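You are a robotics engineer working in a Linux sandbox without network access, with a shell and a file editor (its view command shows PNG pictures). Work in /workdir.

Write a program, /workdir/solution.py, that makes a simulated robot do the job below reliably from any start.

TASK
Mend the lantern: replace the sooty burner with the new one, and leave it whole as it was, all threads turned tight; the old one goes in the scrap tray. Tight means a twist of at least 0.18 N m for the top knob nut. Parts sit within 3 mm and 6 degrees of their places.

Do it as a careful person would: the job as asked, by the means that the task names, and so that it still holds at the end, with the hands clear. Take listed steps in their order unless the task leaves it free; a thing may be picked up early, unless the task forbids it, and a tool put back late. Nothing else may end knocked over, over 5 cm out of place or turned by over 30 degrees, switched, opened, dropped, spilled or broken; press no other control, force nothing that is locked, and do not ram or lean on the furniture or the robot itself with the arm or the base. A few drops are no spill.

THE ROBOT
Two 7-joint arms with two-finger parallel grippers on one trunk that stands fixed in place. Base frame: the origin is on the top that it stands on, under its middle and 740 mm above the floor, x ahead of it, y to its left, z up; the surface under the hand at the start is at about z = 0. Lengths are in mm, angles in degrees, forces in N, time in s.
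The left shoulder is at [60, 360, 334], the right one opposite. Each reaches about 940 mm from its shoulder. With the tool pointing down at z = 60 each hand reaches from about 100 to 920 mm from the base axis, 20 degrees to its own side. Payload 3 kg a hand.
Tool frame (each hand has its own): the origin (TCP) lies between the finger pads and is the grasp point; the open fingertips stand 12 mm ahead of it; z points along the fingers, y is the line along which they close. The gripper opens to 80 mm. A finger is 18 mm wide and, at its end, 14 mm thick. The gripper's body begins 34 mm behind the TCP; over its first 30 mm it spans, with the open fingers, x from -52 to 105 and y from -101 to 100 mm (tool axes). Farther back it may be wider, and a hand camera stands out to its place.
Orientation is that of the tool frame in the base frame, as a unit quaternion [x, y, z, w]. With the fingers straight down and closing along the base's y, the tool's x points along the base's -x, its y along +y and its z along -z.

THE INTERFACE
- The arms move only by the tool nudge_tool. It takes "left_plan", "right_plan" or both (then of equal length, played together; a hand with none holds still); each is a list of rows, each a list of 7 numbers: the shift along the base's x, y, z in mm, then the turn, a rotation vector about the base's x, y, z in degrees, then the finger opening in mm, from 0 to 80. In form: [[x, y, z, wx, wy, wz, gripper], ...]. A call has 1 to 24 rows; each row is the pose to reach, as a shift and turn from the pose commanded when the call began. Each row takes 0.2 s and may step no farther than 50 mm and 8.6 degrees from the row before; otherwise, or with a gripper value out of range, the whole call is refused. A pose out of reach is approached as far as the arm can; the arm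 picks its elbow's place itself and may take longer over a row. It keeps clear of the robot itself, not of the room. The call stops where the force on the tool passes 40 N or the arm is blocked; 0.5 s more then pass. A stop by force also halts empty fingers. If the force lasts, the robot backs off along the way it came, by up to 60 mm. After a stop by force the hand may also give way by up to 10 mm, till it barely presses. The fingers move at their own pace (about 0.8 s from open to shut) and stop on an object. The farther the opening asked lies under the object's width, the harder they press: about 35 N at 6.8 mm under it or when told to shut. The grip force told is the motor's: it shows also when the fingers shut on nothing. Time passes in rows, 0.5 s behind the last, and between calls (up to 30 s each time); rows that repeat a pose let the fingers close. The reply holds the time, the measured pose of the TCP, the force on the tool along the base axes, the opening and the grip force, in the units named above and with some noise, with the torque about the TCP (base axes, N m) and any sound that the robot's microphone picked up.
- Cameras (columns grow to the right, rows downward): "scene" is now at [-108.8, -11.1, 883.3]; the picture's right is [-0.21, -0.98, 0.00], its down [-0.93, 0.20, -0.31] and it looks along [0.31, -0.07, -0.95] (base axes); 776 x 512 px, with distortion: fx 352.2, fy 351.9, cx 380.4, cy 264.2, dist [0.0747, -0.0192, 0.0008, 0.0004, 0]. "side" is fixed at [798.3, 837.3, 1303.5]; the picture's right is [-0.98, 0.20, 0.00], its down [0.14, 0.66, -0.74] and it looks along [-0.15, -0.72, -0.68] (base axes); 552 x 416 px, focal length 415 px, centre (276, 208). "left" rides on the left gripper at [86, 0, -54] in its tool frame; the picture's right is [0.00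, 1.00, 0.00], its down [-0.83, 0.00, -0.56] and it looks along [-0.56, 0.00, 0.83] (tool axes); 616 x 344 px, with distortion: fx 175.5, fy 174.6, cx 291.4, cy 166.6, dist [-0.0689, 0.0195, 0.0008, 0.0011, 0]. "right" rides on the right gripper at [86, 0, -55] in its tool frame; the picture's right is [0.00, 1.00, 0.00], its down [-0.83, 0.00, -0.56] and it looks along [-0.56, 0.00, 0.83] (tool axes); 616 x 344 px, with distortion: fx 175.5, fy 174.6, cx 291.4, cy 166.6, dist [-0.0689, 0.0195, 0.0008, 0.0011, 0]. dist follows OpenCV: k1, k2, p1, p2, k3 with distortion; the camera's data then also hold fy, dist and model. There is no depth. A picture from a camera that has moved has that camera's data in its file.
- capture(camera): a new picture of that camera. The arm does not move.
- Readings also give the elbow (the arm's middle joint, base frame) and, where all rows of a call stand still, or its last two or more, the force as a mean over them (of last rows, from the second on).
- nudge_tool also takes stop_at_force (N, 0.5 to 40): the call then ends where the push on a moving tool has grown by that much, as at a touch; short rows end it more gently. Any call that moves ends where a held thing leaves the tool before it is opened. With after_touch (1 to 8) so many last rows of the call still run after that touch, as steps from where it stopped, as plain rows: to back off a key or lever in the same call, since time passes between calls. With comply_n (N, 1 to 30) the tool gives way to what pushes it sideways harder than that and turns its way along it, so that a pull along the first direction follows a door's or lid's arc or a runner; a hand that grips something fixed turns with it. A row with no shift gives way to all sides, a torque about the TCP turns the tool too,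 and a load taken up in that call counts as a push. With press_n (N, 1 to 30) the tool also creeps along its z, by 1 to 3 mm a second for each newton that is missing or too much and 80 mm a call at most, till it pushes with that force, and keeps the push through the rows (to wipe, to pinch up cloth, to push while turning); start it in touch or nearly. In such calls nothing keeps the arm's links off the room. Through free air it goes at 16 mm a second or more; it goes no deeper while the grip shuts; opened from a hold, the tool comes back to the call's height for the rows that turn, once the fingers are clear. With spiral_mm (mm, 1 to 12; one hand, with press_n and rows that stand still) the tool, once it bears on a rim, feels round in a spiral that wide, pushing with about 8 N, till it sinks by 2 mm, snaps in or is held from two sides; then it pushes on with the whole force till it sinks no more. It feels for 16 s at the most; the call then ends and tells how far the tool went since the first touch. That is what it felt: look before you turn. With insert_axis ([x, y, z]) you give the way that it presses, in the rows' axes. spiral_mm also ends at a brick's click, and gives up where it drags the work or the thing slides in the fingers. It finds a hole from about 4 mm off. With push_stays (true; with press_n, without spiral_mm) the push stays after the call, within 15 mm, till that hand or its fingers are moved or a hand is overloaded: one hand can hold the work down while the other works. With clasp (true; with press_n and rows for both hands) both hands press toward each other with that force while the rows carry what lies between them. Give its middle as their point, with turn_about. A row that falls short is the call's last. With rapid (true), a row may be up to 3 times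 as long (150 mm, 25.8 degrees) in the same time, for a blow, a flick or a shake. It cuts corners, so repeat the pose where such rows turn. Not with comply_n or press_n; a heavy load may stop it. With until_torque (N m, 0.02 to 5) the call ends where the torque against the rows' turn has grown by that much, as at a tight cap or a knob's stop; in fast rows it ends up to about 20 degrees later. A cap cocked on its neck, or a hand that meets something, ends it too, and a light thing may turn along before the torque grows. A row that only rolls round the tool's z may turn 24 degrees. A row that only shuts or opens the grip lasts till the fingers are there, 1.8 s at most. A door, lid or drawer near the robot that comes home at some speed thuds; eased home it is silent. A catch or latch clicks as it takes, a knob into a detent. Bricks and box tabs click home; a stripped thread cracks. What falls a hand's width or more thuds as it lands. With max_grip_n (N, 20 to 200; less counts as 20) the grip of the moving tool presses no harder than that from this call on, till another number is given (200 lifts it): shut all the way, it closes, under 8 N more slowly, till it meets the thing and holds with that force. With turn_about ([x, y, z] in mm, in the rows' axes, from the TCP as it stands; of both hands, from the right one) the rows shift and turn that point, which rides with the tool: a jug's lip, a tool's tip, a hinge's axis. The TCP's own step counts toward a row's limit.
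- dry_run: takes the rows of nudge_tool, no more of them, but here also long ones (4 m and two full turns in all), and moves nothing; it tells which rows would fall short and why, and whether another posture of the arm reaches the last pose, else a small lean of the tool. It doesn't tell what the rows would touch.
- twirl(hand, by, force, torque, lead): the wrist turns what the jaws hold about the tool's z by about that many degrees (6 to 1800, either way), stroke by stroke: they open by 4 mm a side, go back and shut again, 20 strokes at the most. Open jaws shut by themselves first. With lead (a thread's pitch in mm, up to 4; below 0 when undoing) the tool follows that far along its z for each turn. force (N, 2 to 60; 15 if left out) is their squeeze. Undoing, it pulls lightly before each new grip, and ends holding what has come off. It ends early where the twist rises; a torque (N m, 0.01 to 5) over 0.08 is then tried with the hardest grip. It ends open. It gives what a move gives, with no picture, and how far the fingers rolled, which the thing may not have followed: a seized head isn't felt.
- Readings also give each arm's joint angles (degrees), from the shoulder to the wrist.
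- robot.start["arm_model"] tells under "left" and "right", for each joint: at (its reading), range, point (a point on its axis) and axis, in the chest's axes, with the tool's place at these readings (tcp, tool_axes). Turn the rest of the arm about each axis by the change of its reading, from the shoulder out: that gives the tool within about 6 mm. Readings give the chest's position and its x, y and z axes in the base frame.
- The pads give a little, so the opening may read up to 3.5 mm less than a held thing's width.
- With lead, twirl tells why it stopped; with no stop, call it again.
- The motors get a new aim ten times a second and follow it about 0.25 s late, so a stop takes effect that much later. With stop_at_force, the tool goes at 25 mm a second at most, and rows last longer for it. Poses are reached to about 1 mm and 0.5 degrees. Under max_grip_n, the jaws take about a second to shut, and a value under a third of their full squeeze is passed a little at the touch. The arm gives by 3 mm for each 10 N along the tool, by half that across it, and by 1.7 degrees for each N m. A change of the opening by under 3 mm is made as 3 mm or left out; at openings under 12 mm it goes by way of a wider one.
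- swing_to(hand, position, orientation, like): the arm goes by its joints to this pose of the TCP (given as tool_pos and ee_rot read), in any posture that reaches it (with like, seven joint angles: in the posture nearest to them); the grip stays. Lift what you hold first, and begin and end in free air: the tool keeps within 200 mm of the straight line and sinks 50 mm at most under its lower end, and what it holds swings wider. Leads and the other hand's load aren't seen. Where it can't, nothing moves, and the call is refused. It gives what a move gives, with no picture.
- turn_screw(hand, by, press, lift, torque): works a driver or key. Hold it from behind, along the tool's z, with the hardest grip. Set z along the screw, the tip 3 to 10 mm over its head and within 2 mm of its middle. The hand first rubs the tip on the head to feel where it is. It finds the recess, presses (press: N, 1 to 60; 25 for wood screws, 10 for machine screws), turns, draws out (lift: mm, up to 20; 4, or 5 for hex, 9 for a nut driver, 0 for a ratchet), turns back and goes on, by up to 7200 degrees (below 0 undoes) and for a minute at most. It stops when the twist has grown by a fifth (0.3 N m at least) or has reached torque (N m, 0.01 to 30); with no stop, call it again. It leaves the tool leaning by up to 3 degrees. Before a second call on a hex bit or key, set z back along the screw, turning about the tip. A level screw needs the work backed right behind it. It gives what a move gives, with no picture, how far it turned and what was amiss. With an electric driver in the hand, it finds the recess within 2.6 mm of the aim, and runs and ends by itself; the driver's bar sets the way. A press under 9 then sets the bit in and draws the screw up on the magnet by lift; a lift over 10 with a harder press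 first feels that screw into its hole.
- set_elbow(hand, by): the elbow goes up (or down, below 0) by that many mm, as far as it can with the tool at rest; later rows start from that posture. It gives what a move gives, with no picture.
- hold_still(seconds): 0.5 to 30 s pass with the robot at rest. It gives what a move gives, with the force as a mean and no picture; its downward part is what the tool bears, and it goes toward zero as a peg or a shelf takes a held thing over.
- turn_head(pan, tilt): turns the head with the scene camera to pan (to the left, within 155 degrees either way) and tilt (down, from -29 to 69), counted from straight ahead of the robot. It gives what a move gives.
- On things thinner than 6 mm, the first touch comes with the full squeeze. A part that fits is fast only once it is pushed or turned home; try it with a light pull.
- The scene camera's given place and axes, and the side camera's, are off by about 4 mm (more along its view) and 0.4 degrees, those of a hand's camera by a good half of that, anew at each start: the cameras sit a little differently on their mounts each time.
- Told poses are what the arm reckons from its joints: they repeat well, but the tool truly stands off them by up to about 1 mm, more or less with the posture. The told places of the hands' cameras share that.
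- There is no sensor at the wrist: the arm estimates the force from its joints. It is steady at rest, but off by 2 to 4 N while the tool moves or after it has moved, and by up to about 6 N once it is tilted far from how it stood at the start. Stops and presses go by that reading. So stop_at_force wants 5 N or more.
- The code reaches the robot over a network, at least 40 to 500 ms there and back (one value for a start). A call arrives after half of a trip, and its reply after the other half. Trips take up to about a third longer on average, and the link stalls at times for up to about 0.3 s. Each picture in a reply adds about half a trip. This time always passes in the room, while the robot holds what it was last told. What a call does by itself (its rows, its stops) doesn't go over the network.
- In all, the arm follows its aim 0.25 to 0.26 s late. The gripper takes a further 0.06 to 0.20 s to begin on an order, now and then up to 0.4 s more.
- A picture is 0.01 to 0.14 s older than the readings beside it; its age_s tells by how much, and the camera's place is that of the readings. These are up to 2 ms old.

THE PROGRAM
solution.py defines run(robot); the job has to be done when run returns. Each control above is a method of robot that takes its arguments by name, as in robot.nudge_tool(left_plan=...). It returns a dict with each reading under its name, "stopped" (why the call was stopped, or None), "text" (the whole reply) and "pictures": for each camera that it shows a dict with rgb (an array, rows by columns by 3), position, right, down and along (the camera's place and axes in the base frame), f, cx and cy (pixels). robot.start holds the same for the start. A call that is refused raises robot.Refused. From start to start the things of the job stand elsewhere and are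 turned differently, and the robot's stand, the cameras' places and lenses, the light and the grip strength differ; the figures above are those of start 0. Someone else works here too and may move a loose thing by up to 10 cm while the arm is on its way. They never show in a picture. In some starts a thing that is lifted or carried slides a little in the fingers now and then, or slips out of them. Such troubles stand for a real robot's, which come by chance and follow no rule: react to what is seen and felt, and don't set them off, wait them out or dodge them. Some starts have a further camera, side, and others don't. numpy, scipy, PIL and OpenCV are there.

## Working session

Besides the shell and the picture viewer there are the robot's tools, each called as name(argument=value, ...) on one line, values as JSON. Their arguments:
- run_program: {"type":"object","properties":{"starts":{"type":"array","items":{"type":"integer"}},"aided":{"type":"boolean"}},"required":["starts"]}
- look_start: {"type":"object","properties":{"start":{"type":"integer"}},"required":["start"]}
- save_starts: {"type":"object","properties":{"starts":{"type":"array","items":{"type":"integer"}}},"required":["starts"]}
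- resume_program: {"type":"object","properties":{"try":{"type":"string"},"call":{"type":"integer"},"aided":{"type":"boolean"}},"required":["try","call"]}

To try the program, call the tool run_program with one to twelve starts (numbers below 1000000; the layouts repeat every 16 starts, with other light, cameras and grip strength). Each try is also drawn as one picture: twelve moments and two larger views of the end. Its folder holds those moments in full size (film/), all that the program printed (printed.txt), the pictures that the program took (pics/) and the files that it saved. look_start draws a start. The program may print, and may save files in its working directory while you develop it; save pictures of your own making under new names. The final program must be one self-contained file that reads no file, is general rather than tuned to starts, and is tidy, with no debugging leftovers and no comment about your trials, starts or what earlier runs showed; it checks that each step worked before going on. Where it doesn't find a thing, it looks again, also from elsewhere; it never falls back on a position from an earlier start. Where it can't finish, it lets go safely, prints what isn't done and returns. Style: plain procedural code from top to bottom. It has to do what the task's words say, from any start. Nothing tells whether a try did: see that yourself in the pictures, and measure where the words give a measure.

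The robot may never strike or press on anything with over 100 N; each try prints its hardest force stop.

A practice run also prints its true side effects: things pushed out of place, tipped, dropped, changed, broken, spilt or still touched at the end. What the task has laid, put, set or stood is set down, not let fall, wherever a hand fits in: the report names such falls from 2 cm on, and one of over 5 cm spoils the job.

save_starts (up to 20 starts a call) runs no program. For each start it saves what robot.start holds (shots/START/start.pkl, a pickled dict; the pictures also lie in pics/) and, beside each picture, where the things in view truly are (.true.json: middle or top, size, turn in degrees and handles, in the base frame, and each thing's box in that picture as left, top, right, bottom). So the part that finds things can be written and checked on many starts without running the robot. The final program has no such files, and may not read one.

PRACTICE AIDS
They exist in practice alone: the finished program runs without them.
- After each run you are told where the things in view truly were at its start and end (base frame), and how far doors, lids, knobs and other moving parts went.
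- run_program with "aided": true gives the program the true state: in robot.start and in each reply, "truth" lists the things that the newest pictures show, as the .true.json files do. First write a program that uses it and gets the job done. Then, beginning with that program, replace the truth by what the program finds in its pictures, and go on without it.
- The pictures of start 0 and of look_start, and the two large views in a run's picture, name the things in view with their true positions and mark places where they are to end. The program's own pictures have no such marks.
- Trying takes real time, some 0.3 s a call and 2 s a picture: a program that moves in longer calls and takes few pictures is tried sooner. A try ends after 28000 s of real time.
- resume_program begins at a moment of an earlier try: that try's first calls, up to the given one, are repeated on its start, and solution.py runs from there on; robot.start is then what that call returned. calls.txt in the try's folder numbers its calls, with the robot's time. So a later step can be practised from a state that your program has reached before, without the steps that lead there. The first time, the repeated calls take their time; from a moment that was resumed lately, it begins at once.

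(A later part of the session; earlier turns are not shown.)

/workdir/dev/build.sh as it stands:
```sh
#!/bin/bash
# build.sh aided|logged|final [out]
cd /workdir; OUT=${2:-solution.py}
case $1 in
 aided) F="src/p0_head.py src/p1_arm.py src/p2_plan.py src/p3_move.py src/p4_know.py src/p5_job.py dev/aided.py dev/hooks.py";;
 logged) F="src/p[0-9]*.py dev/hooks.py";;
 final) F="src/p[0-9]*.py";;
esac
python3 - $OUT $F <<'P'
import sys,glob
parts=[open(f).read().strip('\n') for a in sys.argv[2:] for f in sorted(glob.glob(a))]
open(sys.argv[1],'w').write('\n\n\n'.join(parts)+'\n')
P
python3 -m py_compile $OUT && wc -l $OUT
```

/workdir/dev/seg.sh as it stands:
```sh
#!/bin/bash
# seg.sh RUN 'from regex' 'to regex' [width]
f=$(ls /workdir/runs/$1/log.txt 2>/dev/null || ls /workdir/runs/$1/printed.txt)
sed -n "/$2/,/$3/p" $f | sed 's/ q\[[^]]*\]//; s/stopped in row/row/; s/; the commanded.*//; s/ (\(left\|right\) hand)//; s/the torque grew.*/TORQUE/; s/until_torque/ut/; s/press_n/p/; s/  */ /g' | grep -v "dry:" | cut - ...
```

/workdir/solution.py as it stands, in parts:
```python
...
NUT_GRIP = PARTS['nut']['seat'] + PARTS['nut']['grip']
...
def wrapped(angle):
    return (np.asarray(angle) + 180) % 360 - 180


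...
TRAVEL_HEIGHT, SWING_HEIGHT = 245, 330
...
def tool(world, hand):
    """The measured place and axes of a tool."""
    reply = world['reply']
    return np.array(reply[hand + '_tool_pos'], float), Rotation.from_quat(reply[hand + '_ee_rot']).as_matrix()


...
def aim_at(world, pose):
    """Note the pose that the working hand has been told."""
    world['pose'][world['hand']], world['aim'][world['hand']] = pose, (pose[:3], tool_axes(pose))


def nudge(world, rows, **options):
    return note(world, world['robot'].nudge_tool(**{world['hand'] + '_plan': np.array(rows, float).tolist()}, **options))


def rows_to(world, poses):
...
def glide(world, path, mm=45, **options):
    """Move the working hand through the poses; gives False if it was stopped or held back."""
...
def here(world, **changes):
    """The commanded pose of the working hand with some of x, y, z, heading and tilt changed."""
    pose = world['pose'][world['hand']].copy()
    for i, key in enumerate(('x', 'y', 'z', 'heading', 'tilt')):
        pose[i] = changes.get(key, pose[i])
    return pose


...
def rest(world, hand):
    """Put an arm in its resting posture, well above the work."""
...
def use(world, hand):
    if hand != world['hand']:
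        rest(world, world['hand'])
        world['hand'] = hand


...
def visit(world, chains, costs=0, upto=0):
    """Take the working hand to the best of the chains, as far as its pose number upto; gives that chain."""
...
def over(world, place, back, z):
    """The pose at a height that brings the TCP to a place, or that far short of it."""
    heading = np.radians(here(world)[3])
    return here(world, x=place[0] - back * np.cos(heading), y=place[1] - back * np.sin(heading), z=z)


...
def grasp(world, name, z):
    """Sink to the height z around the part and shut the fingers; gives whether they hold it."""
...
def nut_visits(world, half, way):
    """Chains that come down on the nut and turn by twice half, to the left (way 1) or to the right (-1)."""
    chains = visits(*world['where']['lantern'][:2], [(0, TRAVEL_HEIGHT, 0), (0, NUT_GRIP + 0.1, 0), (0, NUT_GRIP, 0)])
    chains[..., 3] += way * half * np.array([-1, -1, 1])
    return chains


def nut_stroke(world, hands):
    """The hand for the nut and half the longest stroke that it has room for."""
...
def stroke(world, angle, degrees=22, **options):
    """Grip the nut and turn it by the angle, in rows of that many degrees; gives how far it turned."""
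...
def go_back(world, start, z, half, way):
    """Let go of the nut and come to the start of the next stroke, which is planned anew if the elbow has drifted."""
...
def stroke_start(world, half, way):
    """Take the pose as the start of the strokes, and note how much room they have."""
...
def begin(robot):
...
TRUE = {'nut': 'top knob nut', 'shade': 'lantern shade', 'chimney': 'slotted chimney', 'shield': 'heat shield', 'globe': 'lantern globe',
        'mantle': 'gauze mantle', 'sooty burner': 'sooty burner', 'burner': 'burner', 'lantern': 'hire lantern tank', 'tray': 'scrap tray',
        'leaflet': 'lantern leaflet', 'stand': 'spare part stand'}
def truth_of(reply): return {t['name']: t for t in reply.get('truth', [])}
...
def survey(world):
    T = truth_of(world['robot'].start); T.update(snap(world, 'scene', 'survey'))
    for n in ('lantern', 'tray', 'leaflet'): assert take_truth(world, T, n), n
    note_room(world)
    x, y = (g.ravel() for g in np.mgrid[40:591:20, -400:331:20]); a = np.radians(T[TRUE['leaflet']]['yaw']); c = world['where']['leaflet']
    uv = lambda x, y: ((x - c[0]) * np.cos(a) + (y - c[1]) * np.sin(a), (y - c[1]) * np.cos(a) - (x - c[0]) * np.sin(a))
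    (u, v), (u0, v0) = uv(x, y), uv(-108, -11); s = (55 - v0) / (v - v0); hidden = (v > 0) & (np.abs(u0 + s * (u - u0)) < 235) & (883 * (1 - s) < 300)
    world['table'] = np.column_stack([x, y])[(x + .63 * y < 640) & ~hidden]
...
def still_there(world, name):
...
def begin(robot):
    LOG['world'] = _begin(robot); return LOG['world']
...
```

run_program(starts=[4,11,13,14,15,17,18,23], aided=true)

```text
start 4: the program ran to its end; ended at 818 s after 437 calls; force stops 0; side effects: none; picture: runs/026_start4/film.png
truly, at the start (base frame, mm): hire lantern tank middle [83.0, -134.0, 99.0], turned -77.0 degrees; burner middle [247.0, -391.0, 21.0], turned 113.0 degrees; lantern shade middle [83.0, -133.0, 175.0], turned -77.0 degrees; top knob nut middle [83.0, -133.0, 200.0], turned -77.0 degrees; scrap tray top [230.0, 352.0, 4.0], turned -126.0 degrees; lantern leaflet middle [345.0, -25.0, 133.0], turned -86.0 degrees; teal t-shirt middle [621.0, -416.0, 37.0], its own corners (two of the hem, then the upper outer ends) [[542.0, -420.0, 6.0], [614.0, -412.0, 6.0], [670.0, -514.0, 6.0], [566.0, -339.0, 6.0]], the middle of its top edge [705.0, -438.0, 10.0], 21% lying open; washing basket middle [618.0, -425.0, 40.0], turned -90.0 degrees
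truly, at the end (base frame, mm): hire lantern tank middle [84.0, -136.0, 99.0], turned -74.0 degrees; lantern shade middle [84.0, -136.0, 175.0], turned -74.0 degrees; top knob nut middle [84.0, -136.0, 200.0], turned 33.0 degrees; sooty burner middle [231.0, 357.0, 16.0], turned 1.0 degrees; scrap tray top [230.0, 352.0, 4.0], turned -126.0 degrees; lantern leaflet middle [345.0, -25.0, 133.0], turned -86.0 degrees; spare part stand middle [238.0, -350.0, 11.0], turned -76.0 degrees
cpu 55 SETBACK Blocked('the left arm found no clear way') | SETBACK Blocked('the left arm found no clear way') | SETBACK Blocked('the left arm found no clear way') | TWIST 0.11 | TWIST 0.33

start 11: the program ran to its end; ended at 685 s after 370 calls; force stops 0; side effects: none; picture: runs/026_start11/film.png
truly, at the start (base frame, mm): hire lantern tank middle [137.0, -22.0, 99.0], turned -114.0 degrees; burner middle [176.0, -417.0, 21.0], turned -6.0 degrees; gauze mantle middle [137.0, -21.0, 117.0], turned -114.0 degrees; lantern globe middle [137.0, -21.0, 110.0], turned -114.0 degrees; lantern shade middle [137.0, -21.0, 175.0], turned -114.0 degrees; top knob nut middle [137.0, -21.0, 200.0], turned -114.0 degrees; scrap tray top [223.0, 245.0, 4.0], turned -106.0 degrees; lantern leaflet middle [457.0, -44.0, 133.0], turned -101.0 degrees
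truly, at the end (base frame, mm): hire lantern tank middle [136.0, -22.0, 99.0], turned -108.0 degrees; burner middle [136.0, -21.0, 87.0], turned 23.0 degrees; gauze mantle middle [136.0, -21.0, 117.0], turned -108.0 degrees; lantern globe middle [135.0, -22.0, 110.0], turned -108.0 degrees; lantern shade middle [136.0, -22.0, 175.0], turned -144.0 degrees; top knob nut middle [136.0, -21.0, 200.0], turned -80.0 degrees; sooty burner middle [229.0, 247.0, 16.0], turned -66.0 degrees; scrap tray top [222.0, 245.0, 4.0], turned -106.0 degrees; lantern leaflet middle [457.0, -44.0, 133.0], turned -101.0 degrees; scrap tray middle [222.0, 245.0, 15.0], turned -106.0 degrees
cpu 27 TWIST 0.42

start 13: the program ran to its end; ended at 895 s after 435 calls; force stops 0; side effects: none; picture: runs/026_start13/film.png
truly, at the start (base frame, mm): hire lantern tank middle [129.0, 128.0, 99.0], turned -147.0 degrees; burner middle [164.0, -265.0, 21.0], turned 90.0 degrees; lantern globe middle [129.0, 128.0, 110.0], turned -147.0 degrees; lantern shade middle [129.0, 128.0, 175.0], turned -147.0 degrees; top knob nut middle [129.0, 128.0, 200.0], turned -147.0 degrees; sooty burner middle [129.0, 128.0, 87.0], turned -147.0 degrees; scrap tray top [263.0, 412.0, 4.0], turned -72.0 degrees; lantern leaflet middle [444.0, 84.0, 133.0], turned -81.0 degrees; scrap tray middle [263.0, 412.0, 15.0], turned -72.0 degrees
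truly, at the end (base frame, mm): hire lantern tank middle [130.0, 129.0, 99.0], turned -136.0 degrees; gauze mantle middle [131.0, 129.0, 117.0], turned -134.0 degrees; lantern shade middle [131.0, 129.0, 175.0], turned 3.0 degrees; top knob nut middle [130.0, 130.0, 200.0], turned -84.0 degrees; sooty burner middle [256.0, 415.0, 16.0], turned 116.0 degrees; scrap tray top [263.0, 412.0, 4.0], turned -72.0 degrees; lantern leaflet middle [444.0, 84.0, 133.0], turned -81.0 degrees; scrap tray middle [263.0, 412.0, 15.0], turned -72.0 degrees
cpu 39 SETBACK Blocked('the left arm found no clear way') | TWIST 0.27 | TWIST 0.22 | TWIST 0.18 | TWIST 0.14

start 14: the program ran to its end; ended at 895 s after 459 calls; force stops 0; side effects: none; picture: runs/026_start14/film.png
truly, at the start (base frame, mm): hire lantern tank middle [108.0, -140.0, 99.0], turned -83.0 degrees; burner middle [229.0, -538.0, 12.0], turned -37.0 degrees; gauze mantle middle [108.0, -140.0, 117.0], turned -83.0 degrees; lantern globe middle [108.0, -140.0, 110.0], turned -83.0 degrees; lantern shade middle [108.0, -140.0, 175.0], turned -83.0 degrees; top knob nut middle [108.0, -140.0, 200.0], turned -83.0 degrees; scrap tray top [161.0, 189.0, 4.0], turned -71.0 degrees; lantern leaflet middle [390.0, -90.0, 133.0], turned -99.0 degrees; teal t-shirt middle [571.0, -566.0, 37.0], its own corners (two of the hem, then the upper outer ends) [[492.0, -570.0, 6.0], [564.0, -562.0, 6.0], [620.0, -664.0, 6.0], [516.0, -489.0, 6.0]], the middle of its top edge [655.0, -588.0, 10.0], 21% lying open; washing basket middle [568.0, -575.0, 40.0], turned -90.0 degrees; spare part stand middle [189.0, -435.0, 11.0], turned -89.0 degrees
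truly, at the end (base frame, mm): hire lantern tank middle [111.0, -143.0, 99.0], turned -86.0 degrees; burner middle [111.0, -142.0, 87.0], turned 43.0 degrees; gauze mantle middle [111.0, -142.0, 117.0], turned -117.0 degrees; lantern globe middle [110.0, -142.0, 110.0], turned -87.0 degrees; lantern shade middle [110.0, -141.0, 175.0], turned -178.0 degrees; top knob nut middle [110.0, -142.0, 200.0], turned -76.0 degrees; sooty burner middle [166.0, 188.0, 16.0], turned -121.0 degrees; scrap tray top [161.0, 189.0, 4.0], turned -71.0 degrees; lantern leaflet middle [390.0, -90.0, 133.0], turned -99.0 degrees; spare part stand middle [189.0, -435.0, 11.0], turned -89.0 degrees
cpu 56 SETBACK Blocked('the right arm found no clear way') | TWIST 0.24 | TWIST 0.23 | TWIST 0.36

start 15: the program ran to its end; ended at 38 s after 20 calls; force stops 0; side effects: none; picture: runs/026_start15/film.png
truly, at the start (base frame, mm): hire lantern tank middle [27.0, -142.0, 99.0], turned -93.0 degrees; burner middle [146.0, -481.0, 19.0], turned 69.0 degrees; lantern shade middle [27.0, -141.0, 175.0], turned -93.0 degrees; top knob nut middle [27.0, -141.0, 200.0], turned -93.0 degrees; scrap tray top [225.0, 196.0, 4.0], turned -70.0 degrees; lantern leaflet middle [372.0, -171.0, 133.0], turned -80.0 degrees; teal t-shirt middle [571.0, -566.0, 37.0], its own corners (two of the hem, then the upper outer ends) [[492.0, -570.0, 6.0], [564.0, -562.0, 6.0], [620.0, -664.0, 6.0], [516.0, -489.0, 6.0]], the middle of its top edge [655.0, -588.0, 10.0], 21% lying open; washing basket middle [568.0, -575.0, 40.0], turned -90.0 degrees; spare part stand middle [192.0, -521.0, 11.0], turned -111.0 degrees
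truly, at the end (base frame, mm): hire lantern tank middle [27.0, -142.0, 99.0], turned -93.0 degrees; burner middle [141.0, -485.0, 18.0], turned 65.0 degrees; lantern shade middle [27.0, -141.0, 175.0], turned -93.0 degrees; top knob nut middle [27.0, -141.0, 200.0], turned -93.0 degrees; scrap tray top [225.0, 196.0, 4.0], turned -70.0 degrees; spare part stand middle [192.0, -522.0, 11.0], turned -111.0 degrees; lantern leaflet middle [372.0, -171.0, 133.0], turned -80.0 degrees; washing basket middle [568.0, -575.0, 40.0], turned -90.0 degrees; teal t-shirt middle [571.0, -566.0, 37.0], its own corners (two of the hem, then the upper outer ends) [[492.0, -570.0, 6.0], [564.0, -562.0, 6.0], [620.0, -664.0, 6.0], [516.0, -489.0, 6.0]], the middle of its top edge [655.0, -588.0, 10.0], 21% lying open
cpu 4 Not done: Dropped('burner')

start 17: the program ran to its end; ended at 737 s after 422 calls; force stops 0; side effects: none; picture: runs/026_start17/film.png
truly, at the start (base frame, mm): hire lantern tank middle [164.0, -171.0, 99.0], turned -125.0 degrees; burner middle [195.0, -345.0, 21.0], turned -171.0 degrees; gauze mantle middle [165.0, -170.0, 117.0], turned -125.0 degrees; lantern globe middle [165.0, -170.0, 110.0], turned -125.0 degrees; lantern shade middle [165.0, -170.0, 175.0], turned -125.0 degrees; top knob nut middle [165.0, -170.0, 200.0], turned -125.0 degrees; sooty burner middle [165.0, -170.0, 87.0], turned -125.0 degrees; scrap tray top [229.0, 334.0, 4.0], turned -98.0 degrees; lantern leaflet middle [440.0, 58.0, 133.0], turned -82.0 degrees; teal t-shirt middle [621.0, -416.0, 37.0], its own corners (two of the hem, then the upper outer ends) [[542.0, -420.0, 6.0], [614.0, -412.0, 6.0], [670.0, -514.0, 6.0], [566.0, -339.0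, 6.0]], the middle of its top edge [705.0, -438.0, 10.0], 21% lying open; washing basket middle [618.0, -425.0, 40.0], turned -90.0 degrees; spare part stand middle [230.0, -383.0, 11.0], turned -115.0 degrees
truly, at the end (base frame, mm): hire lantern tank middle [166.0, -173.0, 99.0], turned -133.0 degrees; burner middle [166.0, -173.0, 87.0], turned -118.0 degrees; lantern globe middle [166.0, -173.0, 110.0], turned -132.0 degrees; lantern shade middle [167.0, -173.0, 175.0], turned -130.0 degrees; top knob nut middle [167.0, -173.0, 200.0], turned -49.0 degrees; sooty burner middle [236.0, 337.0, 16.0], turned -127.0 degrees; scrap tray top [229.0, 334.0, 4.0], turned -98.0 degrees; spare part stand middle [230.0, -383.0, 11.0], turned -115.0 degrees; lantern leaflet middle [440.0, 58.0, 133.0], turned -82.0 degrees
cpu 30 TWIST 0.21 | TWIST 0.24 | TWIST 0.31 | TWIST 0.39

start 18: the program ran to its end; ended at 33 s after 21 calls; force stops 0; side effects: none; picture: runs/026_start18/film.png
truly, at the start (base frame, mm): hire lantern tank middle [127.0, -193.0, 99.0], turned -62.0 degrees; burner middle [193.0, -412.0, 18.0], turned -150.0 degrees; gauze mantle middle [126.0, -192.0, 117.0], turned -62.0 degrees; lantern globe middle [126.0, -192.0, 110.0], turned -62.0 degrees; lantern shade middle [126.0, -192.0, 175.0], turned -62.0 degrees; top knob nut middle [126.0, -192.0, 200.0], turned -62.0 degrees; sooty burner middle [126.0, -192.0, 87.0], turned -62.0 degrees; scrap tray top [250.0, 214.0, 4.0], turned -114.0 degrees; lantern leaflet middle [425.0, -141.0, 133.0], turned -87.0 degrees; spare part stand middle [208.0, -480.0, 11.0], turned -110.0 degrees; teal t-shirt middle [621.0, -516.0, 37.0], its own corners (two of the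 hem, then the upper outer ends) [[542.0, -520.0, 6.0], [614.0, -512.0, 6.0], [670.0, -614.0, 6.0], [566.0, -439.0, 6.0]], the middle of its top edge [705.0, -538.0, 10.0], 21% lying open; washing basket middle [618.0, -525.0, 40.0], turned -90.0 degrees
truly, at the end (base frame, mm): hire lantern tank middle [127.0, -193.0, 99.0], turned -62.0 degrees; burner middle [197.0, -408.0, 17.0], turned -128.0 degrees; gauze mantle middle [126.0, -192.0, 117.0], turned -62.0 degrees; lantern globe middle [126.0, -192.0, 110.0], turned -62.0 degrees; heat shield middle [126.0, -192.0, 153.0], turned -62.0 degrees; lantern shade middle [126.0, -192.0, 175.0], turned -62.0 degrees; top knob nut middle [126.0, -192.0, 200.0], turned -62.0 degrees; sooty burner middle [126.0, -192.0, 87.0], turned -62.0 degrees; scrap tray top [250.0, 214.0, 4.0], turned -114.0 degrees; spare part stand middle [208.0, -480.0, 11.0], turned -110.0 degrees; lantern leaflet middle [425.0, -141.0, 133.0], turned -87.0 degrees; teal t-shirt middle [621.0, -516.0, 37.0], its own corners (two of the hem, then the upper outer ends) [[542.0, -520.0, 6.0], [614.0, -512.0, 6.0], [670.0, -614.0, 6.0], [566.0, -439.0, 6.0]], the middle of its top edge [705.0, -538.0, 10.0], 21% lying open; washing basket middle [618.0, -525.0, 40.0], turned -90.0 degrees
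cpu 3 Not done: Dropped('burner')

start 23: the program ran to its end; ended at 530 s after 367 calls; force stops 0; side effects: none; picture: runs/026_start23/film.png
truly, at the start (base frame, mm): hire lantern tank middle [204.0, 44.0, 99.0], turned -130.0 degrees; burner middle [175.0, -282.0, 12.0], turned 107.0 degrees; lantern globe middle [205.0, 44.0, 110.0], turned -130.0 degrees; lantern shade middle [205.0, 44.0, 175.0], turned -130.0 degrees; top knob nut middle [205.0, 44.0, 200.0], turned -130.0 degrees; sooty burner middle [205.0, 44.0, 87.0], turned -130.0 degrees; scrap tray top [240.0, 319.0, 4.0], turned -90.0 degrees; lantern leaflet middle [454.0, 15.0, 133.0], turned -79.0 degrees; scrap tray middle [240.0, 319.0, 15.0], turned -90.0 degrees
truly, at the end (base frame, mm): hire lantern tank middle [205.0, 43.0, 99.0], turned -128.0 degrees; burner middle [160.0, -221.0, 12.0], turned 87.0 degrees; gauze mantle middle [140.0, -60.0, 18.0], turned -131.0 degrees; lantern globe middle [318.0, -120.0, 35.0], turned 16.0 degrees; heat shield middle [320.0, -400.0, 9.0], turned 90.0 degrees; lantern shade middle [98.0, 159.0, 15.0], turned -38.0 degrees; top knob nut middle [260.0, -81.0, 11.0], turned -149.0 degrees; sooty burner middle [243.0, 318.0, 16.0], turned -78.0 degrees; scrap tray top [240.0, 319.0, 4.0], turned -90.0 degrees; spare part stand middle [245.0, -304.0, 11.0], turned -118.0 degrees; lantern leaflet middle [454.0, 15.0, 133.0], turned -79.0 degrees; dip lid middle [180.0, -420.0, -270.0], turned -90.0 degrees; yellow carrier tier middle [365.0, -288.0, -249.0], turned -90.0 degrees; carrier parts board middle [292.0, -350.0, -276.0], turned -90.0 degrees; chilli dip tub middle [327.0, -420.0, -262.0], turned -90.0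 degrees
cpu 43 SETBACK Missed('burner') | SETBACK Missed('burner') | SETBACK Missed('burner') | SETBACK Missed('burner') | SETBACK Missed('burner') | SETBACK Missed('burner') | SETBACK Missed('burner') | SETBACK Missed('burner') | SETBACK Missed('burner') | SETBACK Missed('burner') | SETBACK Missed('burner') | SETBACK Missed('burner') | SETBACK Missed('burner') | SETBACK Missed('burner') | SETBACK Missed('burner
```

```bash
cd /workdir; dev/seg.sh 026_start13 '> tighten' 'cpu' 120 | cut -c1-125 | head -70; dev/seg.sh 026_start15 '> relay' 'Not done'; dev/seg.sh 026_start18 '> relay' 'Not done';  dev/seg.sh 026_start23 '> take burner' 'SETBACK' | head -24
```

```text
> tighten 87
 #392 t823 nudge r n10 [131. 129.5 208.4] h42 t0 g28.0 F[ 2 -4 12] Tz-0.03 {'p': 11, 'ut': 0.3} 
 #393 t826 nudge r n6 [131.4 129.3 207.9] h87 t0 g39.8 F[-1 1 0] Tz-0.04 
 #394 t829 nudge r n10 [130.9 129.3 207.7] h42 t0 g28.0 F[-1 -2 10] Tz-0.01 {'p': 11, 'ut': 0.3} 
 #395 t832 nudge r n6 [131. 129.2 207.3] h87 t1 g39.8 F[0 0 0] Tz-0.06 
 #396 t836 nudge r n10 [130.2 129.1 206.9] h68 t0 g27.7 F[ 0 -1 1] Tz-0.01 {'p': 11, 'ut': 0.3} ['row 6: TORQUE
 #397 t838 nudge r n4 [130.8 129.2 208.1] h87 t0 g39.8 F[1 1 0] Tz-0.13 
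 #398 t839 nudge r n1 [130.6 129.3 208.2] h84 t0 g39.8 F[2 1 0] Tz-0.16 
 #399 t840 nudge r n1 [130.6 129.3 208.1] h81 t0 g39.8 F[ 1 1 -1] Tz-0.12 
 #400 t842 nudge r n1 [130.6 129.2 208.1] h78 t0 g39.8 F[ 1 0 -1] Tz-0.10 
 #401 t843 nudge r n1 [130.4 129.2 208.6] h75 t0 g39.8 F[1 1 0] Tz-0.08 
 #402 t845 nudge r n2 [130.5 129.7 208.3] h72 t1 g28.0 F[ 2 -2 10] Tz0.04 {'p': 11} 
 #403 t846 nudge r n2 [130.7 130.1 208.1] h70 t1 g28.0 F[ 3 -2 11] Tz0.16 {'p': 11} 
 #404 t848 nudge r n2 [130.8 130.3 207.9] h67 t1 g28.0 F[ 1 -1 11] Tz0.21 {'p': 11} 
 #405 t849 nudge r n2 [130.8 130.2 207.8] h64 t1 g28.0 F[ 1 1 11] Tz0.21 {'p': 11} 
TWIST 0.27
 #406 t851 nudge r n5 [131. 129.8 207.6] h87 t1 g39.8 F[ 0 0 -1] Tz-0.05 
 #407 t852 nudge r n1 [130.8 129.8 207.6] h84 t0 g39.8 F[ 0 1 -2] Tz-0.05 
 #408 t853 nudge r n1 [130.8 129.8 207.6] h81 t0 g39.8 F[ 0 0 -1] Tz0.01 
 #409 t854 nudge r n1 [130.7 129.9 207.6] h78 t0 g39.8 F[-1 0 -2] Tz0.08 
 #410 t856 nudge r n1 [130.7 129.9 207.6] h75 t0 g39.8 F[ 1 0 -2] Tz0.04 
 #411 t858 nudge r n2 [130.6 130.3 207.2] h72 t0 g28.0 F[ 0 0 11] Tz0.15 {'p': 13} 
 #412 t859 nudge r n2 [130.7 130.3 206.7] h69 t1 g28.0 F[ 0 0 12] Tz0.20 {'p': 13} 
 #413 t861 nudge r n2 [130.9 130.2 206.2] h67 t1 g28.0 F[ 0 0 13] Tz0.29 {'p': 13} 
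 #414 t862 nudge r n2 [131. 130.3 205.8] h64 t1 g27.7 F[ 1 0 13] Tz0.33 {'p': 13} 
TWIST 0.22
 #415 t864 nudge r n5 [130.7 129.1 207.1] h87 t0 g39.8 F[ 0 -1 0] Tz-0.15 
 #416 t866 nudge r n1 [130.7 129. 207.1] h84 t0 g39.8 F[1 0 0] Tz-0.14 
 #417 t867 nudge r n1 [130.5 129.2 207.1] h81 t0 g39.8 F[0 0 0] Tz-0.14 
 #418 t868 nudge r n1 [130.5 129.2 207. ] h78 t0 g39.8 F[0 0 0] Tz-0.10 
 #419 t870 nudge r n1 [130.7 129.2 207. ] h75 t0 g39.8 F[ 1 0 -1] Tz-0.10 
 #420 t872 nudge r n2 [130.6 130. 206.4] h73 t1 g28.0 F[ 2 -4 15] Tz0.01 {'p': 15} 
 #421 t873 nudge r n2 [130.6 130.2 205.9] h69 t1 g28.0 F[ 2 -5 15] Tz-0.02 {'p': 15} 
 #422 t874 nudge r n2 [130.7 130.3 205.7] h67 t1 g28.0 F[ 1 -2 16] Tz0.07 {'p': 15} 
 #423 t876 nudge r n2 [130.8 130.4 205.7] h64 t1 g28.0 F[ 1 -2 17] Tz0.18 {'p': 15} 
TWIST 0.18
 #424 t878 nudge r n5 [130.6 128.9 207.8] h87 t1 g39.8 F[1 0 0] Tz-0.15 
 #425 t879 nudge r n1 [130.4 129. 207.5] h84 t1 g39.8 F[ 1 1 -1] Tz-0.03 
 #426 t880 nudge r n1 [130.5 129. 207.4] h81 t1 g39.8 F[1 2 0] Tz-0.04 
 #427 t882 nudge r n1 [130.6 129.1 207.4] h78 t1 g39.8 F[1 1 0] Tz-0.09 
 #428 t883 nudge r n1 [130.4 129.2 207.4] h75 t1 g39.8 F[2 1 0] Tz-0.10 
 #429 t885 nudge r n2 [130.7 129.6 206.8] h73 t1 g28.0 F[ 2 -4 16] Tz0.07 {'p': 17} 
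 #430 t887 nudge r n2 [130.5 130.1 206.1] h69 t1 g27.7 F[ 1 0 15] Tz-0.13 {'p': 17} 
 #431 t888 nudge r n2 [130.6 130.2 205.7] h66 t0 g28.0 F[ 1 0 16] Tz0.08 {'p': 17} 
 #432 t890 nudge r n2 [130.7 130.4 205.7] h64 t1 g28.0 F[ 1 0 17] Tz0.28 {'p': 17} 
TWIST 0.14
 #433 t892 nudge r n5 [130. 129.6 207. ] h87 t0 g39.8 F[1 1 0] Tz-0.06 
 #434 t893 nudge r n2 [130.2 129.5 244.4] h87 t0 g39.8 F[1 1 0] Tz-0.10 
 #435 t895 nudge r n2 [131. 129.1 329.9] h87 t1 g39.8 F[ 0 1 -2] Tz-0.03 
> relay burner
 #13 t27 swing r n0 [ 146.2 -481.4 329.7] h90 t57 g80.0 F[ 1 2 -3] Tz0.01 
 #15 t30 nudge r n7 [ 145.7 -480.9 89.9] h90 t57 g58.0 F[-1 2 -1] Tz-0.05 
 #17 t32 nudge r n2 [ 145.9 -480.8 54.7] h90 t57 g58.0 F[ 0 2 -3] Tz-0.09 
 #18 t34 nudge r n5 [ 146. -480.7 30.2] h90 t57 g58.0 F[-1 2 -3] Tz0.02 
 #19 t36 nudge r n1 [ 145.9 -480.4 31. ] h90 t57 g28.0 F[-1 2 3] Tz-0.05 
 TRUTH burner [ 146. -481. 19.] -> [ 145. -483. 19.] tilt 15 yaw 75.0
 #20 t38 nudge r n3 [ 145.4 -480.4 63.5] h90 t57 g12.5 F[-1 2 -2] Tz-0.11 ['row 3: the held thing left the tool
Not done: Dropped('burner')
> relay burner
 #14 t24 swing r n0 [ 193.3 -412.2 330.1] h160 t57 g80.0 F[ 2 -3 -2] Tz0.03 
 #16 t26 nudge r n7 [ 192.5 -411.3 88.8] h160 t57 g58.0 F[ 2 -2 -1] Tz-0.12 
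 #18 t28 nudge r n2 [ 192.7 -412.2 52.2] h160 t57 g58.0 F[ 2 -3 -1] Tz-0.09 
 #19 t30 nudge r n5 [ 192.5 -412.1 28.3] h160 t57 g58.0 F[ 2 -2 0] Tz0.00 
 #20 t32 nudge r n1 [ 192.3 -411.3 29.8] h160 t57 g29.0 F[ 0 -1 6] Tz-0.05 
 TRUTH burner [ 193. -412. 18.] -> [ 194. -411. 19.] tilt 17 yaw -144.0
 #21 t33 nudge r n3 [ 192.3 -411.8 62.1] h160 t57 g11.8 F[ 2 -2 -2] Tz-0.15 ['row 3: the held thing left the tool
Not done: Dropped('burner')
> take burner
 #201 t332 nudge l n23 [ 162.3 -222.1 83.5] h165 t61 g43.6 F[-2 2 0] Tz-0.06 
 TRUTH chilli dip tub [ 402. -420. -262.] -> [ 327. -420. -262.] tilt 0 yaw -90.0
 #203 t333 nudge l n1 [ 162.6 -221.8 83.7] h165 t61 g43.6 F[-2 2 0] Tz-0.04 
 #204 t334 nudge l n1 [ 163.5 -221.6 56.6] h165 t61 g43.6 F[-2 1 1] Tz0.06 
 #205 t336 nudge l n6 [ 162.9 -222.2 32.8] h165 t61 g43.6 F[-2 2 1] Tz0.07 ['touch']
 #206 t337 nudge l n1 [ 163.1 -222.3 32.8] h165 t61 g43.6 F[-3 2 1] Tz0.05 ['touch']
 #207 t338 nudge l n3 [ 162.6 -221.6 83.5] h165 t61 g43.6 F[-3 1 -2] Tz-0.15 
SETBACK Missed('burner')
> take burner
 #209 t341 nudge l n11 [ 162.3 -221.2 83.5] h164 t61 g43.6 F[-3 2 0] Tz0.21 
 #211 t342 nudge l n1 [ 162.1 -220.8 83.6] h165 t61 g43.6 F[-3 2 0] Tz0.17 
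 #212 t343 nudge l n1 [ 162.7 -221.4 56.6] h165 t61 g43.6 F[-3 1 1] Tz0.20 
 #213 t345 nudge l n6 [ 163.1 -221.4 32.8] h165 t61 g43.6 F[-3 1 0] Tz0.02 ['touch']
 #214 t346 nudge l n1 [ 163.1 -221.5 32.7] h165 t61 g43.6 F[-4 1 0] Tz-0.02 ['touch']
 #215 t347 nudge l n3 [ 162.8 -221.4 83.7] h165 t61 g43.6 F[-2 1 -2] Tz-0.16 
SETBACK Missed('burner')
> take burner
 #217 t351 nudge l n11 [ 162.2 -221.6 83.6] h165 t61 g43.6 F[-2 2 0] Tz0.30 
 #219 t352 nudge l n1 [ 161.8 -221.2 83.6] h165 t61 g43.6 F[-2 1 0] Tz0.22 
 #220 t353 nudge l n1 [ 162.3 -221.4 56.4] h165 t61 g43.6 F[-3 1 0] Tz0.07 
 #221 t355 nudge l n6 [ 163. -222. 32.7] h165 t61 g43.6 F[-3 1 1] Tz0.03 ['touch']
 #222 t356 nudge l n1 [ 163.1 -222.3 32.6] h165 t61 g43.6 F[-2 3 5] Tz0.21 ['touch']
 #223 t357 nudge l n3 [ 162.4 -222. 83.1] h165 t61 g43.6 F[-2 2 -1] Tz-0.11 
```

```bash
cd /workdir; for r in 11 14 17; do dev/seg.sh 026_start$r '> tighten' 'cpu' 120 | awk '/TWIST/{print} /TORQUE/{printf "STOP "} /nudge/{for(i=1;i<=NF;i++) if($i~/^Tz/) printf "%s ", substr($i,3)}'; echo; done; cat > dev/x3.py <<'E'
def state(world):
    r, h = world['reply'], world['hand']; T = truth_of(r); a, b = T[TRUE['lantern']], T[TRUE['nut']]
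    return wrapped(a['yaw'] - b['yaw']), a['yaw'], r[h + '_torque'][2], r[h + '_tool_pos'][2], r[h + '_finger_force']
def _run(robot):
    world = begin(robot); survey(world)
    for hand in ('right', 'left'): rest(world, hand)
    hand, half = nut_stroke(world, ('right', 'left')); use(world, hand)
    world['gap'][hand] = 50
    visit(world, nut_visits(world, half, 1)); still_there(world, 'nut')
    glide(world, [over(world, world['where']['nut'], 0, TRAVEL_HEIGHT)]); grasp(world, 'nut', NUT_GRIP)
    first = stroke_start(world, half, 1); start = first + [0, 0, 0, 60, 0]
    for angle, degrees in ((15, 3), (24, 4)):
        go_back(world, first, NUT_GRIP, half, 1)
        stroke(world, state(world)[0] + 50, 8, press_n=11); print('S loosened', state(world))
        go_back(world, start, NUT_GRIP, half, -1)
        for k in range(9 if angle < 20 else 6):
            t0 = state(world)[2]
            stroke(world, -angle, degrees, press_n=11); a = state(world)
            eased = here(world, z=tool(world, hand)[0][2]); rows = rows_to(world, np.array([eased] * 2)); rows[1, 6] = world['gap'][hand] = 40
            nudge(world, rows); aim_at(world, eased); b = state(world)
            print('S', angle, 'rel %.0f tank %.0f before %.2f held %.2f free %.2f twist %.2f z %.1f grip %.0f' % (b[0], b[1], t0, a[2], b[2], a[2] - b[2], a[3], a[4]))
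            go_back(world, start, NUT_GRIP, half, -1)
E
dev/build.sh aided; cat dev/x3.py >> solution.py
```

```text
0.07 0.04 0.15 -0.02 STOP 0.17 0.09 0.04 -0.09 0.17 -0.04 0.54 0.34 0.31 0.56 TWIST 0.42
-0.08 -0.02 0.00 
-0.05 0.03 0.12 0.03 STOP 0.03 0.04 0.02 -0.07 -0.03 0.06 0.19 0.31 0.21 0.24 TWIST 0.24
0.06 0.08 -0.02 0.07 -0.03 0.34 0.19 0.21 0.26 TWIST 0.23
0.09 0.03 -0.01 -0.03 -0.03 0.24 0.30 0.39 0.45 TWIST 0.36
0.07 0.06 0.06 
0.00 0.05 0.06 -0.08 STOP -0.01 -0.01 -0.02 0.12 0.07 0.03 0.08 0.20 0.37 0.37 TWIST 0.21
0.07 -0.03 0.07 0.04 0.09 0.25 0.23 0.34 0.31 TWIST 0.24
0.09 0.04 0.05 0.06 0.02 0.36 0.39 0.38 0.27 TWIST 0.31
-0.11 0.03 0.03 -0.10 0.03 0.01 0.38 0.43 0.39 0.31 TWIST 0.39
0.18 0.16 0.07 -0.04 
1307 solution.py
```

run_program(starts=[13,17,11], aided=true)

```text
start 13: the program ran to its end; ended at 242 s after 138 calls; force stops 0; side effects: none; picture: runs/027_start13/film.png
truly, at the start (base frame, mm): hire lantern tank middle [129.0, 128.0, 99.0], turned -147.0 degrees; burner middle [164.0, -265.0, 21.0], turned 90.0 degrees; lantern globe middle [129.0, 128.0, 110.0], turned -147.0 degrees; lantern shade middle [129.0, 128.0, 175.0], turned -147.0 degrees; top knob nut middle [129.0, 128.0, 200.0], turned -147.0 degrees; sooty burner middle [129.0, 128.0, 87.0], turned -147.0 degrees; scrap tray top [263.0, 412.0, 4.0], turned -72.0 degrees; lantern leaflet middle [444.0, 84.0, 133.0], turned -81.0 degrees; scrap tray middle [263.0, 412.0, 15.0], turned -72.0 degrees
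truly, at the end (base frame, mm): hire lantern tank middle [129.0, 128.0, 99.0], turned -148.0 degrees; burner middle [164.0, -265.0, 21.0], turned 90.0 degrees; lantern globe middle [130.0, 128.0, 110.0], turned -148.0 degrees; lantern shade middle [130.0, 129.0, 175.0], turned -149.0 degrees; top knob nut middle [130.0, 128.0, 200.0], turned -176.0 degrees; sooty burner middle [130.0, 128.0, 87.0], turned -148.0 degrees; scrap tray top [263.0, 412.0, 4.0], turned -72.0 degrees; lantern leaflet middle [444.0, 84.0, 133.0], turned -81.0 degrees; scrap tray middle [263.0, 412.0, 15.0], turned -72.0 degrees
cpu 5

start 17: the program ran to its end; ended at 127 s after 68 calls; force stops 0; side effects: none; picture: runs/027_start17/film.png
truly, at the start (base frame, mm): hire lantern tank middle [164.0, -171.0, 99.0], turned -125.0 degrees; burner middle [195.0, -345.0, 21.0], turned -171.0 degrees; gauze mantle middle [165.0, -170.0, 117.0], turned -125.0 degrees; lantern globe middle [165.0, -170.0, 110.0], turned -125.0 degrees; lantern shade middle [165.0, -170.0, 175.0], turned -125.0 degrees; top knob nut middle [165.0, -170.0, 200.0], turned -125.0 degrees; sooty burner middle [165.0, -170.0, 87.0], turned -125.0 degrees; scrap tray top [229.0, 334.0, 4.0], turned -98.0 degrees; lantern leaflet middle [440.0, 58.0, 133.0], turned -82.0 degrees; teal t-shirt middle [621.0, -416.0, 37.0], its own corners (two of the hem, then the upper outer ends) [[542.0, -420.0, 6.0], [614.0, -412.0, 6.0], [670.0, -514.0, 6.0], [566.0, -339.0, 6.0]], the middle of its top edge [705.0, -438.0, 10.0], 21% lying open; washing basket middle [618.0, -425.0, 40.0], turned -90.0 degrees; spare part stand middle [230.0, -383.0, 11.0], turned -115.0 degrees
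truly, at the end (base frame, mm): hire lantern tank middle [165.0, -173.0, 99.0], turned -92.0 degrees; burner middle [195.0, -345.0, 21.0], turned -171.0 degrees; lantern globe middle [165.0, -173.0, 110.0], turned -92.0 degrees; lantern shade middle [165.0, -173.0, 175.0], turned -92.0 degrees; top knob nut middle [165.0, -173.0, 200.0], turned -125.0 degrees; sooty burner middle [165.0, -172.0, 87.0], turned -92.0 degrees; scrap tray top [229.0, 334.0, 4.0], turned -98.0 degrees; spare part stand middle [230.0, -383.0, 11.0], turned -115.0 degrees; lantern leaflet middle [440.0, 58.0, 133.0], turned -82.0 degrees
cpu 3

start 11: the program ran to its end; ended at 128 s after 66 calls; force stops 0; side effects: none; picture: runs/027_start11/film.png
truly, at the start (base frame, mm): hire lantern tank middle [137.0, -22.0, 99.0], turned -114.0 degrees; burner middle [176.0, -417.0, 21.0], turned -6.0 degrees; gauze mantle middle [137.0, -21.0, 117.0], turned -114.0 degrees; lantern globe middle [137.0, -21.0, 110.0], turned -114.0 degrees; lantern shade middle [137.0, -21.0, 175.0], turned -114.0 degrees; top knob nut middle [137.0, -21.0, 200.0], turned -114.0 degrees; scrap tray top [223.0, 245.0, 4.0], turned -106.0 degrees; lantern leaflet middle [457.0, -44.0, 133.0], turned -101.0 degrees
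truly, at the end (base frame, mm): hire lantern tank middle [136.0, -21.0, 99.0], turned -118.0 degrees; burner middle [176.0, -417.0, 21.0], turned -6.0 degrees; gauze mantle middle [137.0, -21.0, 117.0], turned -118.0 degrees; lantern globe middle [137.0, -21.0, 110.0], turned -118.0 degrees; lantern shade middle [137.0, -21.0, 175.0], turned -119.0 degrees; top knob nut middle [137.0, -21.0, 200.0], turned -145.0 degrees; scrap tray top [223.0, 245.0, 4.0], turned -106.0 degrees; lantern leaflet middle [457.0, -44.0, 133.0], turned -101.0 degrees; scrap tray middle [223.0, 245.0, 15.0], turned -106.0 degrees
cpu 2
```

```bash
cd /workdir; for r in 13 17 11; do grep -h "^S \|CRASH\|Error" runs/027_start$r/log.txt; done
```

```text
S loosened (np.float64(-50.0), -147.0, -0.1, 208.7, 24.2)
S 15 rel -35 tank -147 before -0.12 held -0.13 free -0.15 twist 0.02 z 207.1 grip 24
S 15 rel -21 tank -147 before -0.13 held -0.08 free -0.13 twist 0.05 z 207.1 grip 30
S 15 rel -6 tank -147 before -0.12 held -0.02 free -0.09 twist 0.07 z 207.1 grip 24
S 15 rel 4 tank -147 before -0.15 held 0.08 free -0.05 twist 0.13 z 206.3 grip 24
S 15 rel 16 tank -147 before -0.06 held 0.25 free 0.01 twist 0.24 z 207.9 grip 30
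S 15 rel 16 tank -147 before -0.05 held 0.18 free -0.09 twist 0.27 z 206.7 grip 24
S 15 rel 16 tank -147 before -0.09 held 0.20 free -0.05 twist 0.25 z 206.6 grip 24
S 15 rel 21 tank -147 before -0.01 held 0.43 free 0.00 twist 0.43 z 205.6 grip 24
S 15 rel 21 tank -147 before -0.09 held 0.07 free -0.03 twist 0.10 z 206.4 grip 24
S loosened (np.float64(-46.0), -147.0, -0.12, 207.5, 29.7)
S 24 rel -22 tank -147 before -0.15 held -0.03 free -0.09 twist 0.06 z 207.6 grip 24
S 24 rel 2 tank -147 before 0.00 held 0.14 free -0.01 twist 0.15 z 208.5 grip 29
S 24 rel 20 tank -148 before -0.16 held 0.35 free -0.07 twist 0.42 z 207.6 grip 24
S 24 rel 26 tank -148 before -0.10 held 0.28 free -0.04 twist 0.32 z 206.9 grip 30
S 24 rel 27 tank -148 before -0.06 held 0.11 free -0.09 twist 0.20 z 206.6 grip 30
S 24 rel 28 tank -148 before 0.02 held 0.19 free -0.08 twist 0.27 z 206.1 grip 25
S loosened (np.float64(-50.0), -125.0, 0.2, 208.3, 40.5)
S 15 rel -35 tank -125 before 0.13 held 0.26 free 0.17 twist 0.09 z 207.5 grip 40
S 15 rel -21 tank -125 before 0.14 held 0.16 free 0.10 twist 0.06 z 206.7 grip 40
S 15 rel -6 tank -125 before 0.12 held 0.21 free 0.06 twist 0.15 z 207.2 grip 41
S 15 rel 9 tank -125 before 0.17 held 0.35 free 0.11 twist 0.24 z 207.9 grip 41
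S 15 rel 17 tank -125 before 0.16 held 0.37 free 0.03 twist 0.34 z 207.3 grip 37
S 15 rel 22 tank -126 before 0.28 held 0.20 free 0.11 twist 0.09 z 206.1 grip 40
S 15 rel 26 tank -127 before 0.12 held 0.44 free 0.18 twist 0.26 z 206.8 grip 33
S 15 rel 32 tank -127 before 0.14 held 0.64 free 0.12 twist 0.52 z 207.4 grip 40
S 15 rel 33 tank -129 before 0.11 held 0.83 free 0.14 twist 0.69 z 205.9 grip 41
S loosened (np.float64(16.0), -75.0, -0.19, 205.1, 40.5)
S 24 rel 27 tank -76 before 0.09 held 0.69 free 0.17 twist 0.52 z 206.2 grip 40
S 24 rel 28 tank -89 before 0.11 held 0.35 free 0.02 twist 0.33 z 207.0 grip 41
S 24 rel 28 tank -89 before 0.12 held 0.42 free 0.11 twist 0.31 z 205.7 grip 33
S 24 rel 32 tank -90 before 0.06 held 0.43 free 0.00 twist 0.43 z 206.1 grip 40
S 24 rel 32 tank -91 before -0.06 held 0.50 free -0.01 twist 0.51 z 205.8 grip 37
S 24 rel 33 tank -92 before 0.09 held 0.61 free 0.10 twist 0.51 z 205.3 grip 41
S loosened (np.float64(-50.0), -114.0, 0.11, 207.9, 27.8)
S 15 rel -35 tank -114 before 0.00 held 0.06 free 0.04 twist 0.02 z 208.6 grip 29
S 15 rel -20 tank -114 before 0.13 held 0.18 free 0.02 twist 0.16 z 207.4 grip 34
S 15 rel -5 tank -114 before 0.03 held 0.25 free 0.14 twist 0.11 z 207.3 grip 28
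S 15 rel 6 tank -114 before 0.04 held 0.21 free -0.03 twist 0.24 z 207.2 grip 34
S 15 rel 20 tank -114 before 0.02 held 0.47 free 0.16 twist 0.31 z 207.6 grip 28
S 15 rel 20 tank -115 before 0.13 held 0.53 free 0.27 twist 0.26 z 205.6 grip 28
S 15 rel 21 tank -115 before -0.01 held 0.22 free 0.06 twist 0.16 z 206.1 grip 28
S 15 rel 21 tank -115 before -0.19 held 0.26 free 0.05 twist 0.21 z 205.8 grip 28
S 15 rel 21 tank -115 before -0.06 held 0.44 free 0.04 twist 0.40 z 206.6 grip 28
S loosened (np.float64(-46.0), -115.0, 0.12, 208.4, 28.2)
S 24 rel -23 tank -115 before -0.07 held 0.24 free 0.17 twist 0.07 z 206.7 grip 28
S 24 rel 1 tank -115 before -0.14 held 0.18 free 0.00 twist 0.18 z 207.4 grip 35
S 24 rel 17 tank -116 before 0.03 held 0.46 free 0.17 twist 0.29 z 207.3 grip 35
S 24 rel 22 tank -117 before 0.04 held 0.31 free 0.09 twist 0.22 z 206.4 grip 28
S 24 rel 26 tank -118 before -0.12 held 0.58 free 0.17 twist 0.41 z 205.5 grip 35
S 24 rel 27 tank -118 before 0.07 held 0.36 free 0.06 twist 0.30 z 206.5 grip 28
```

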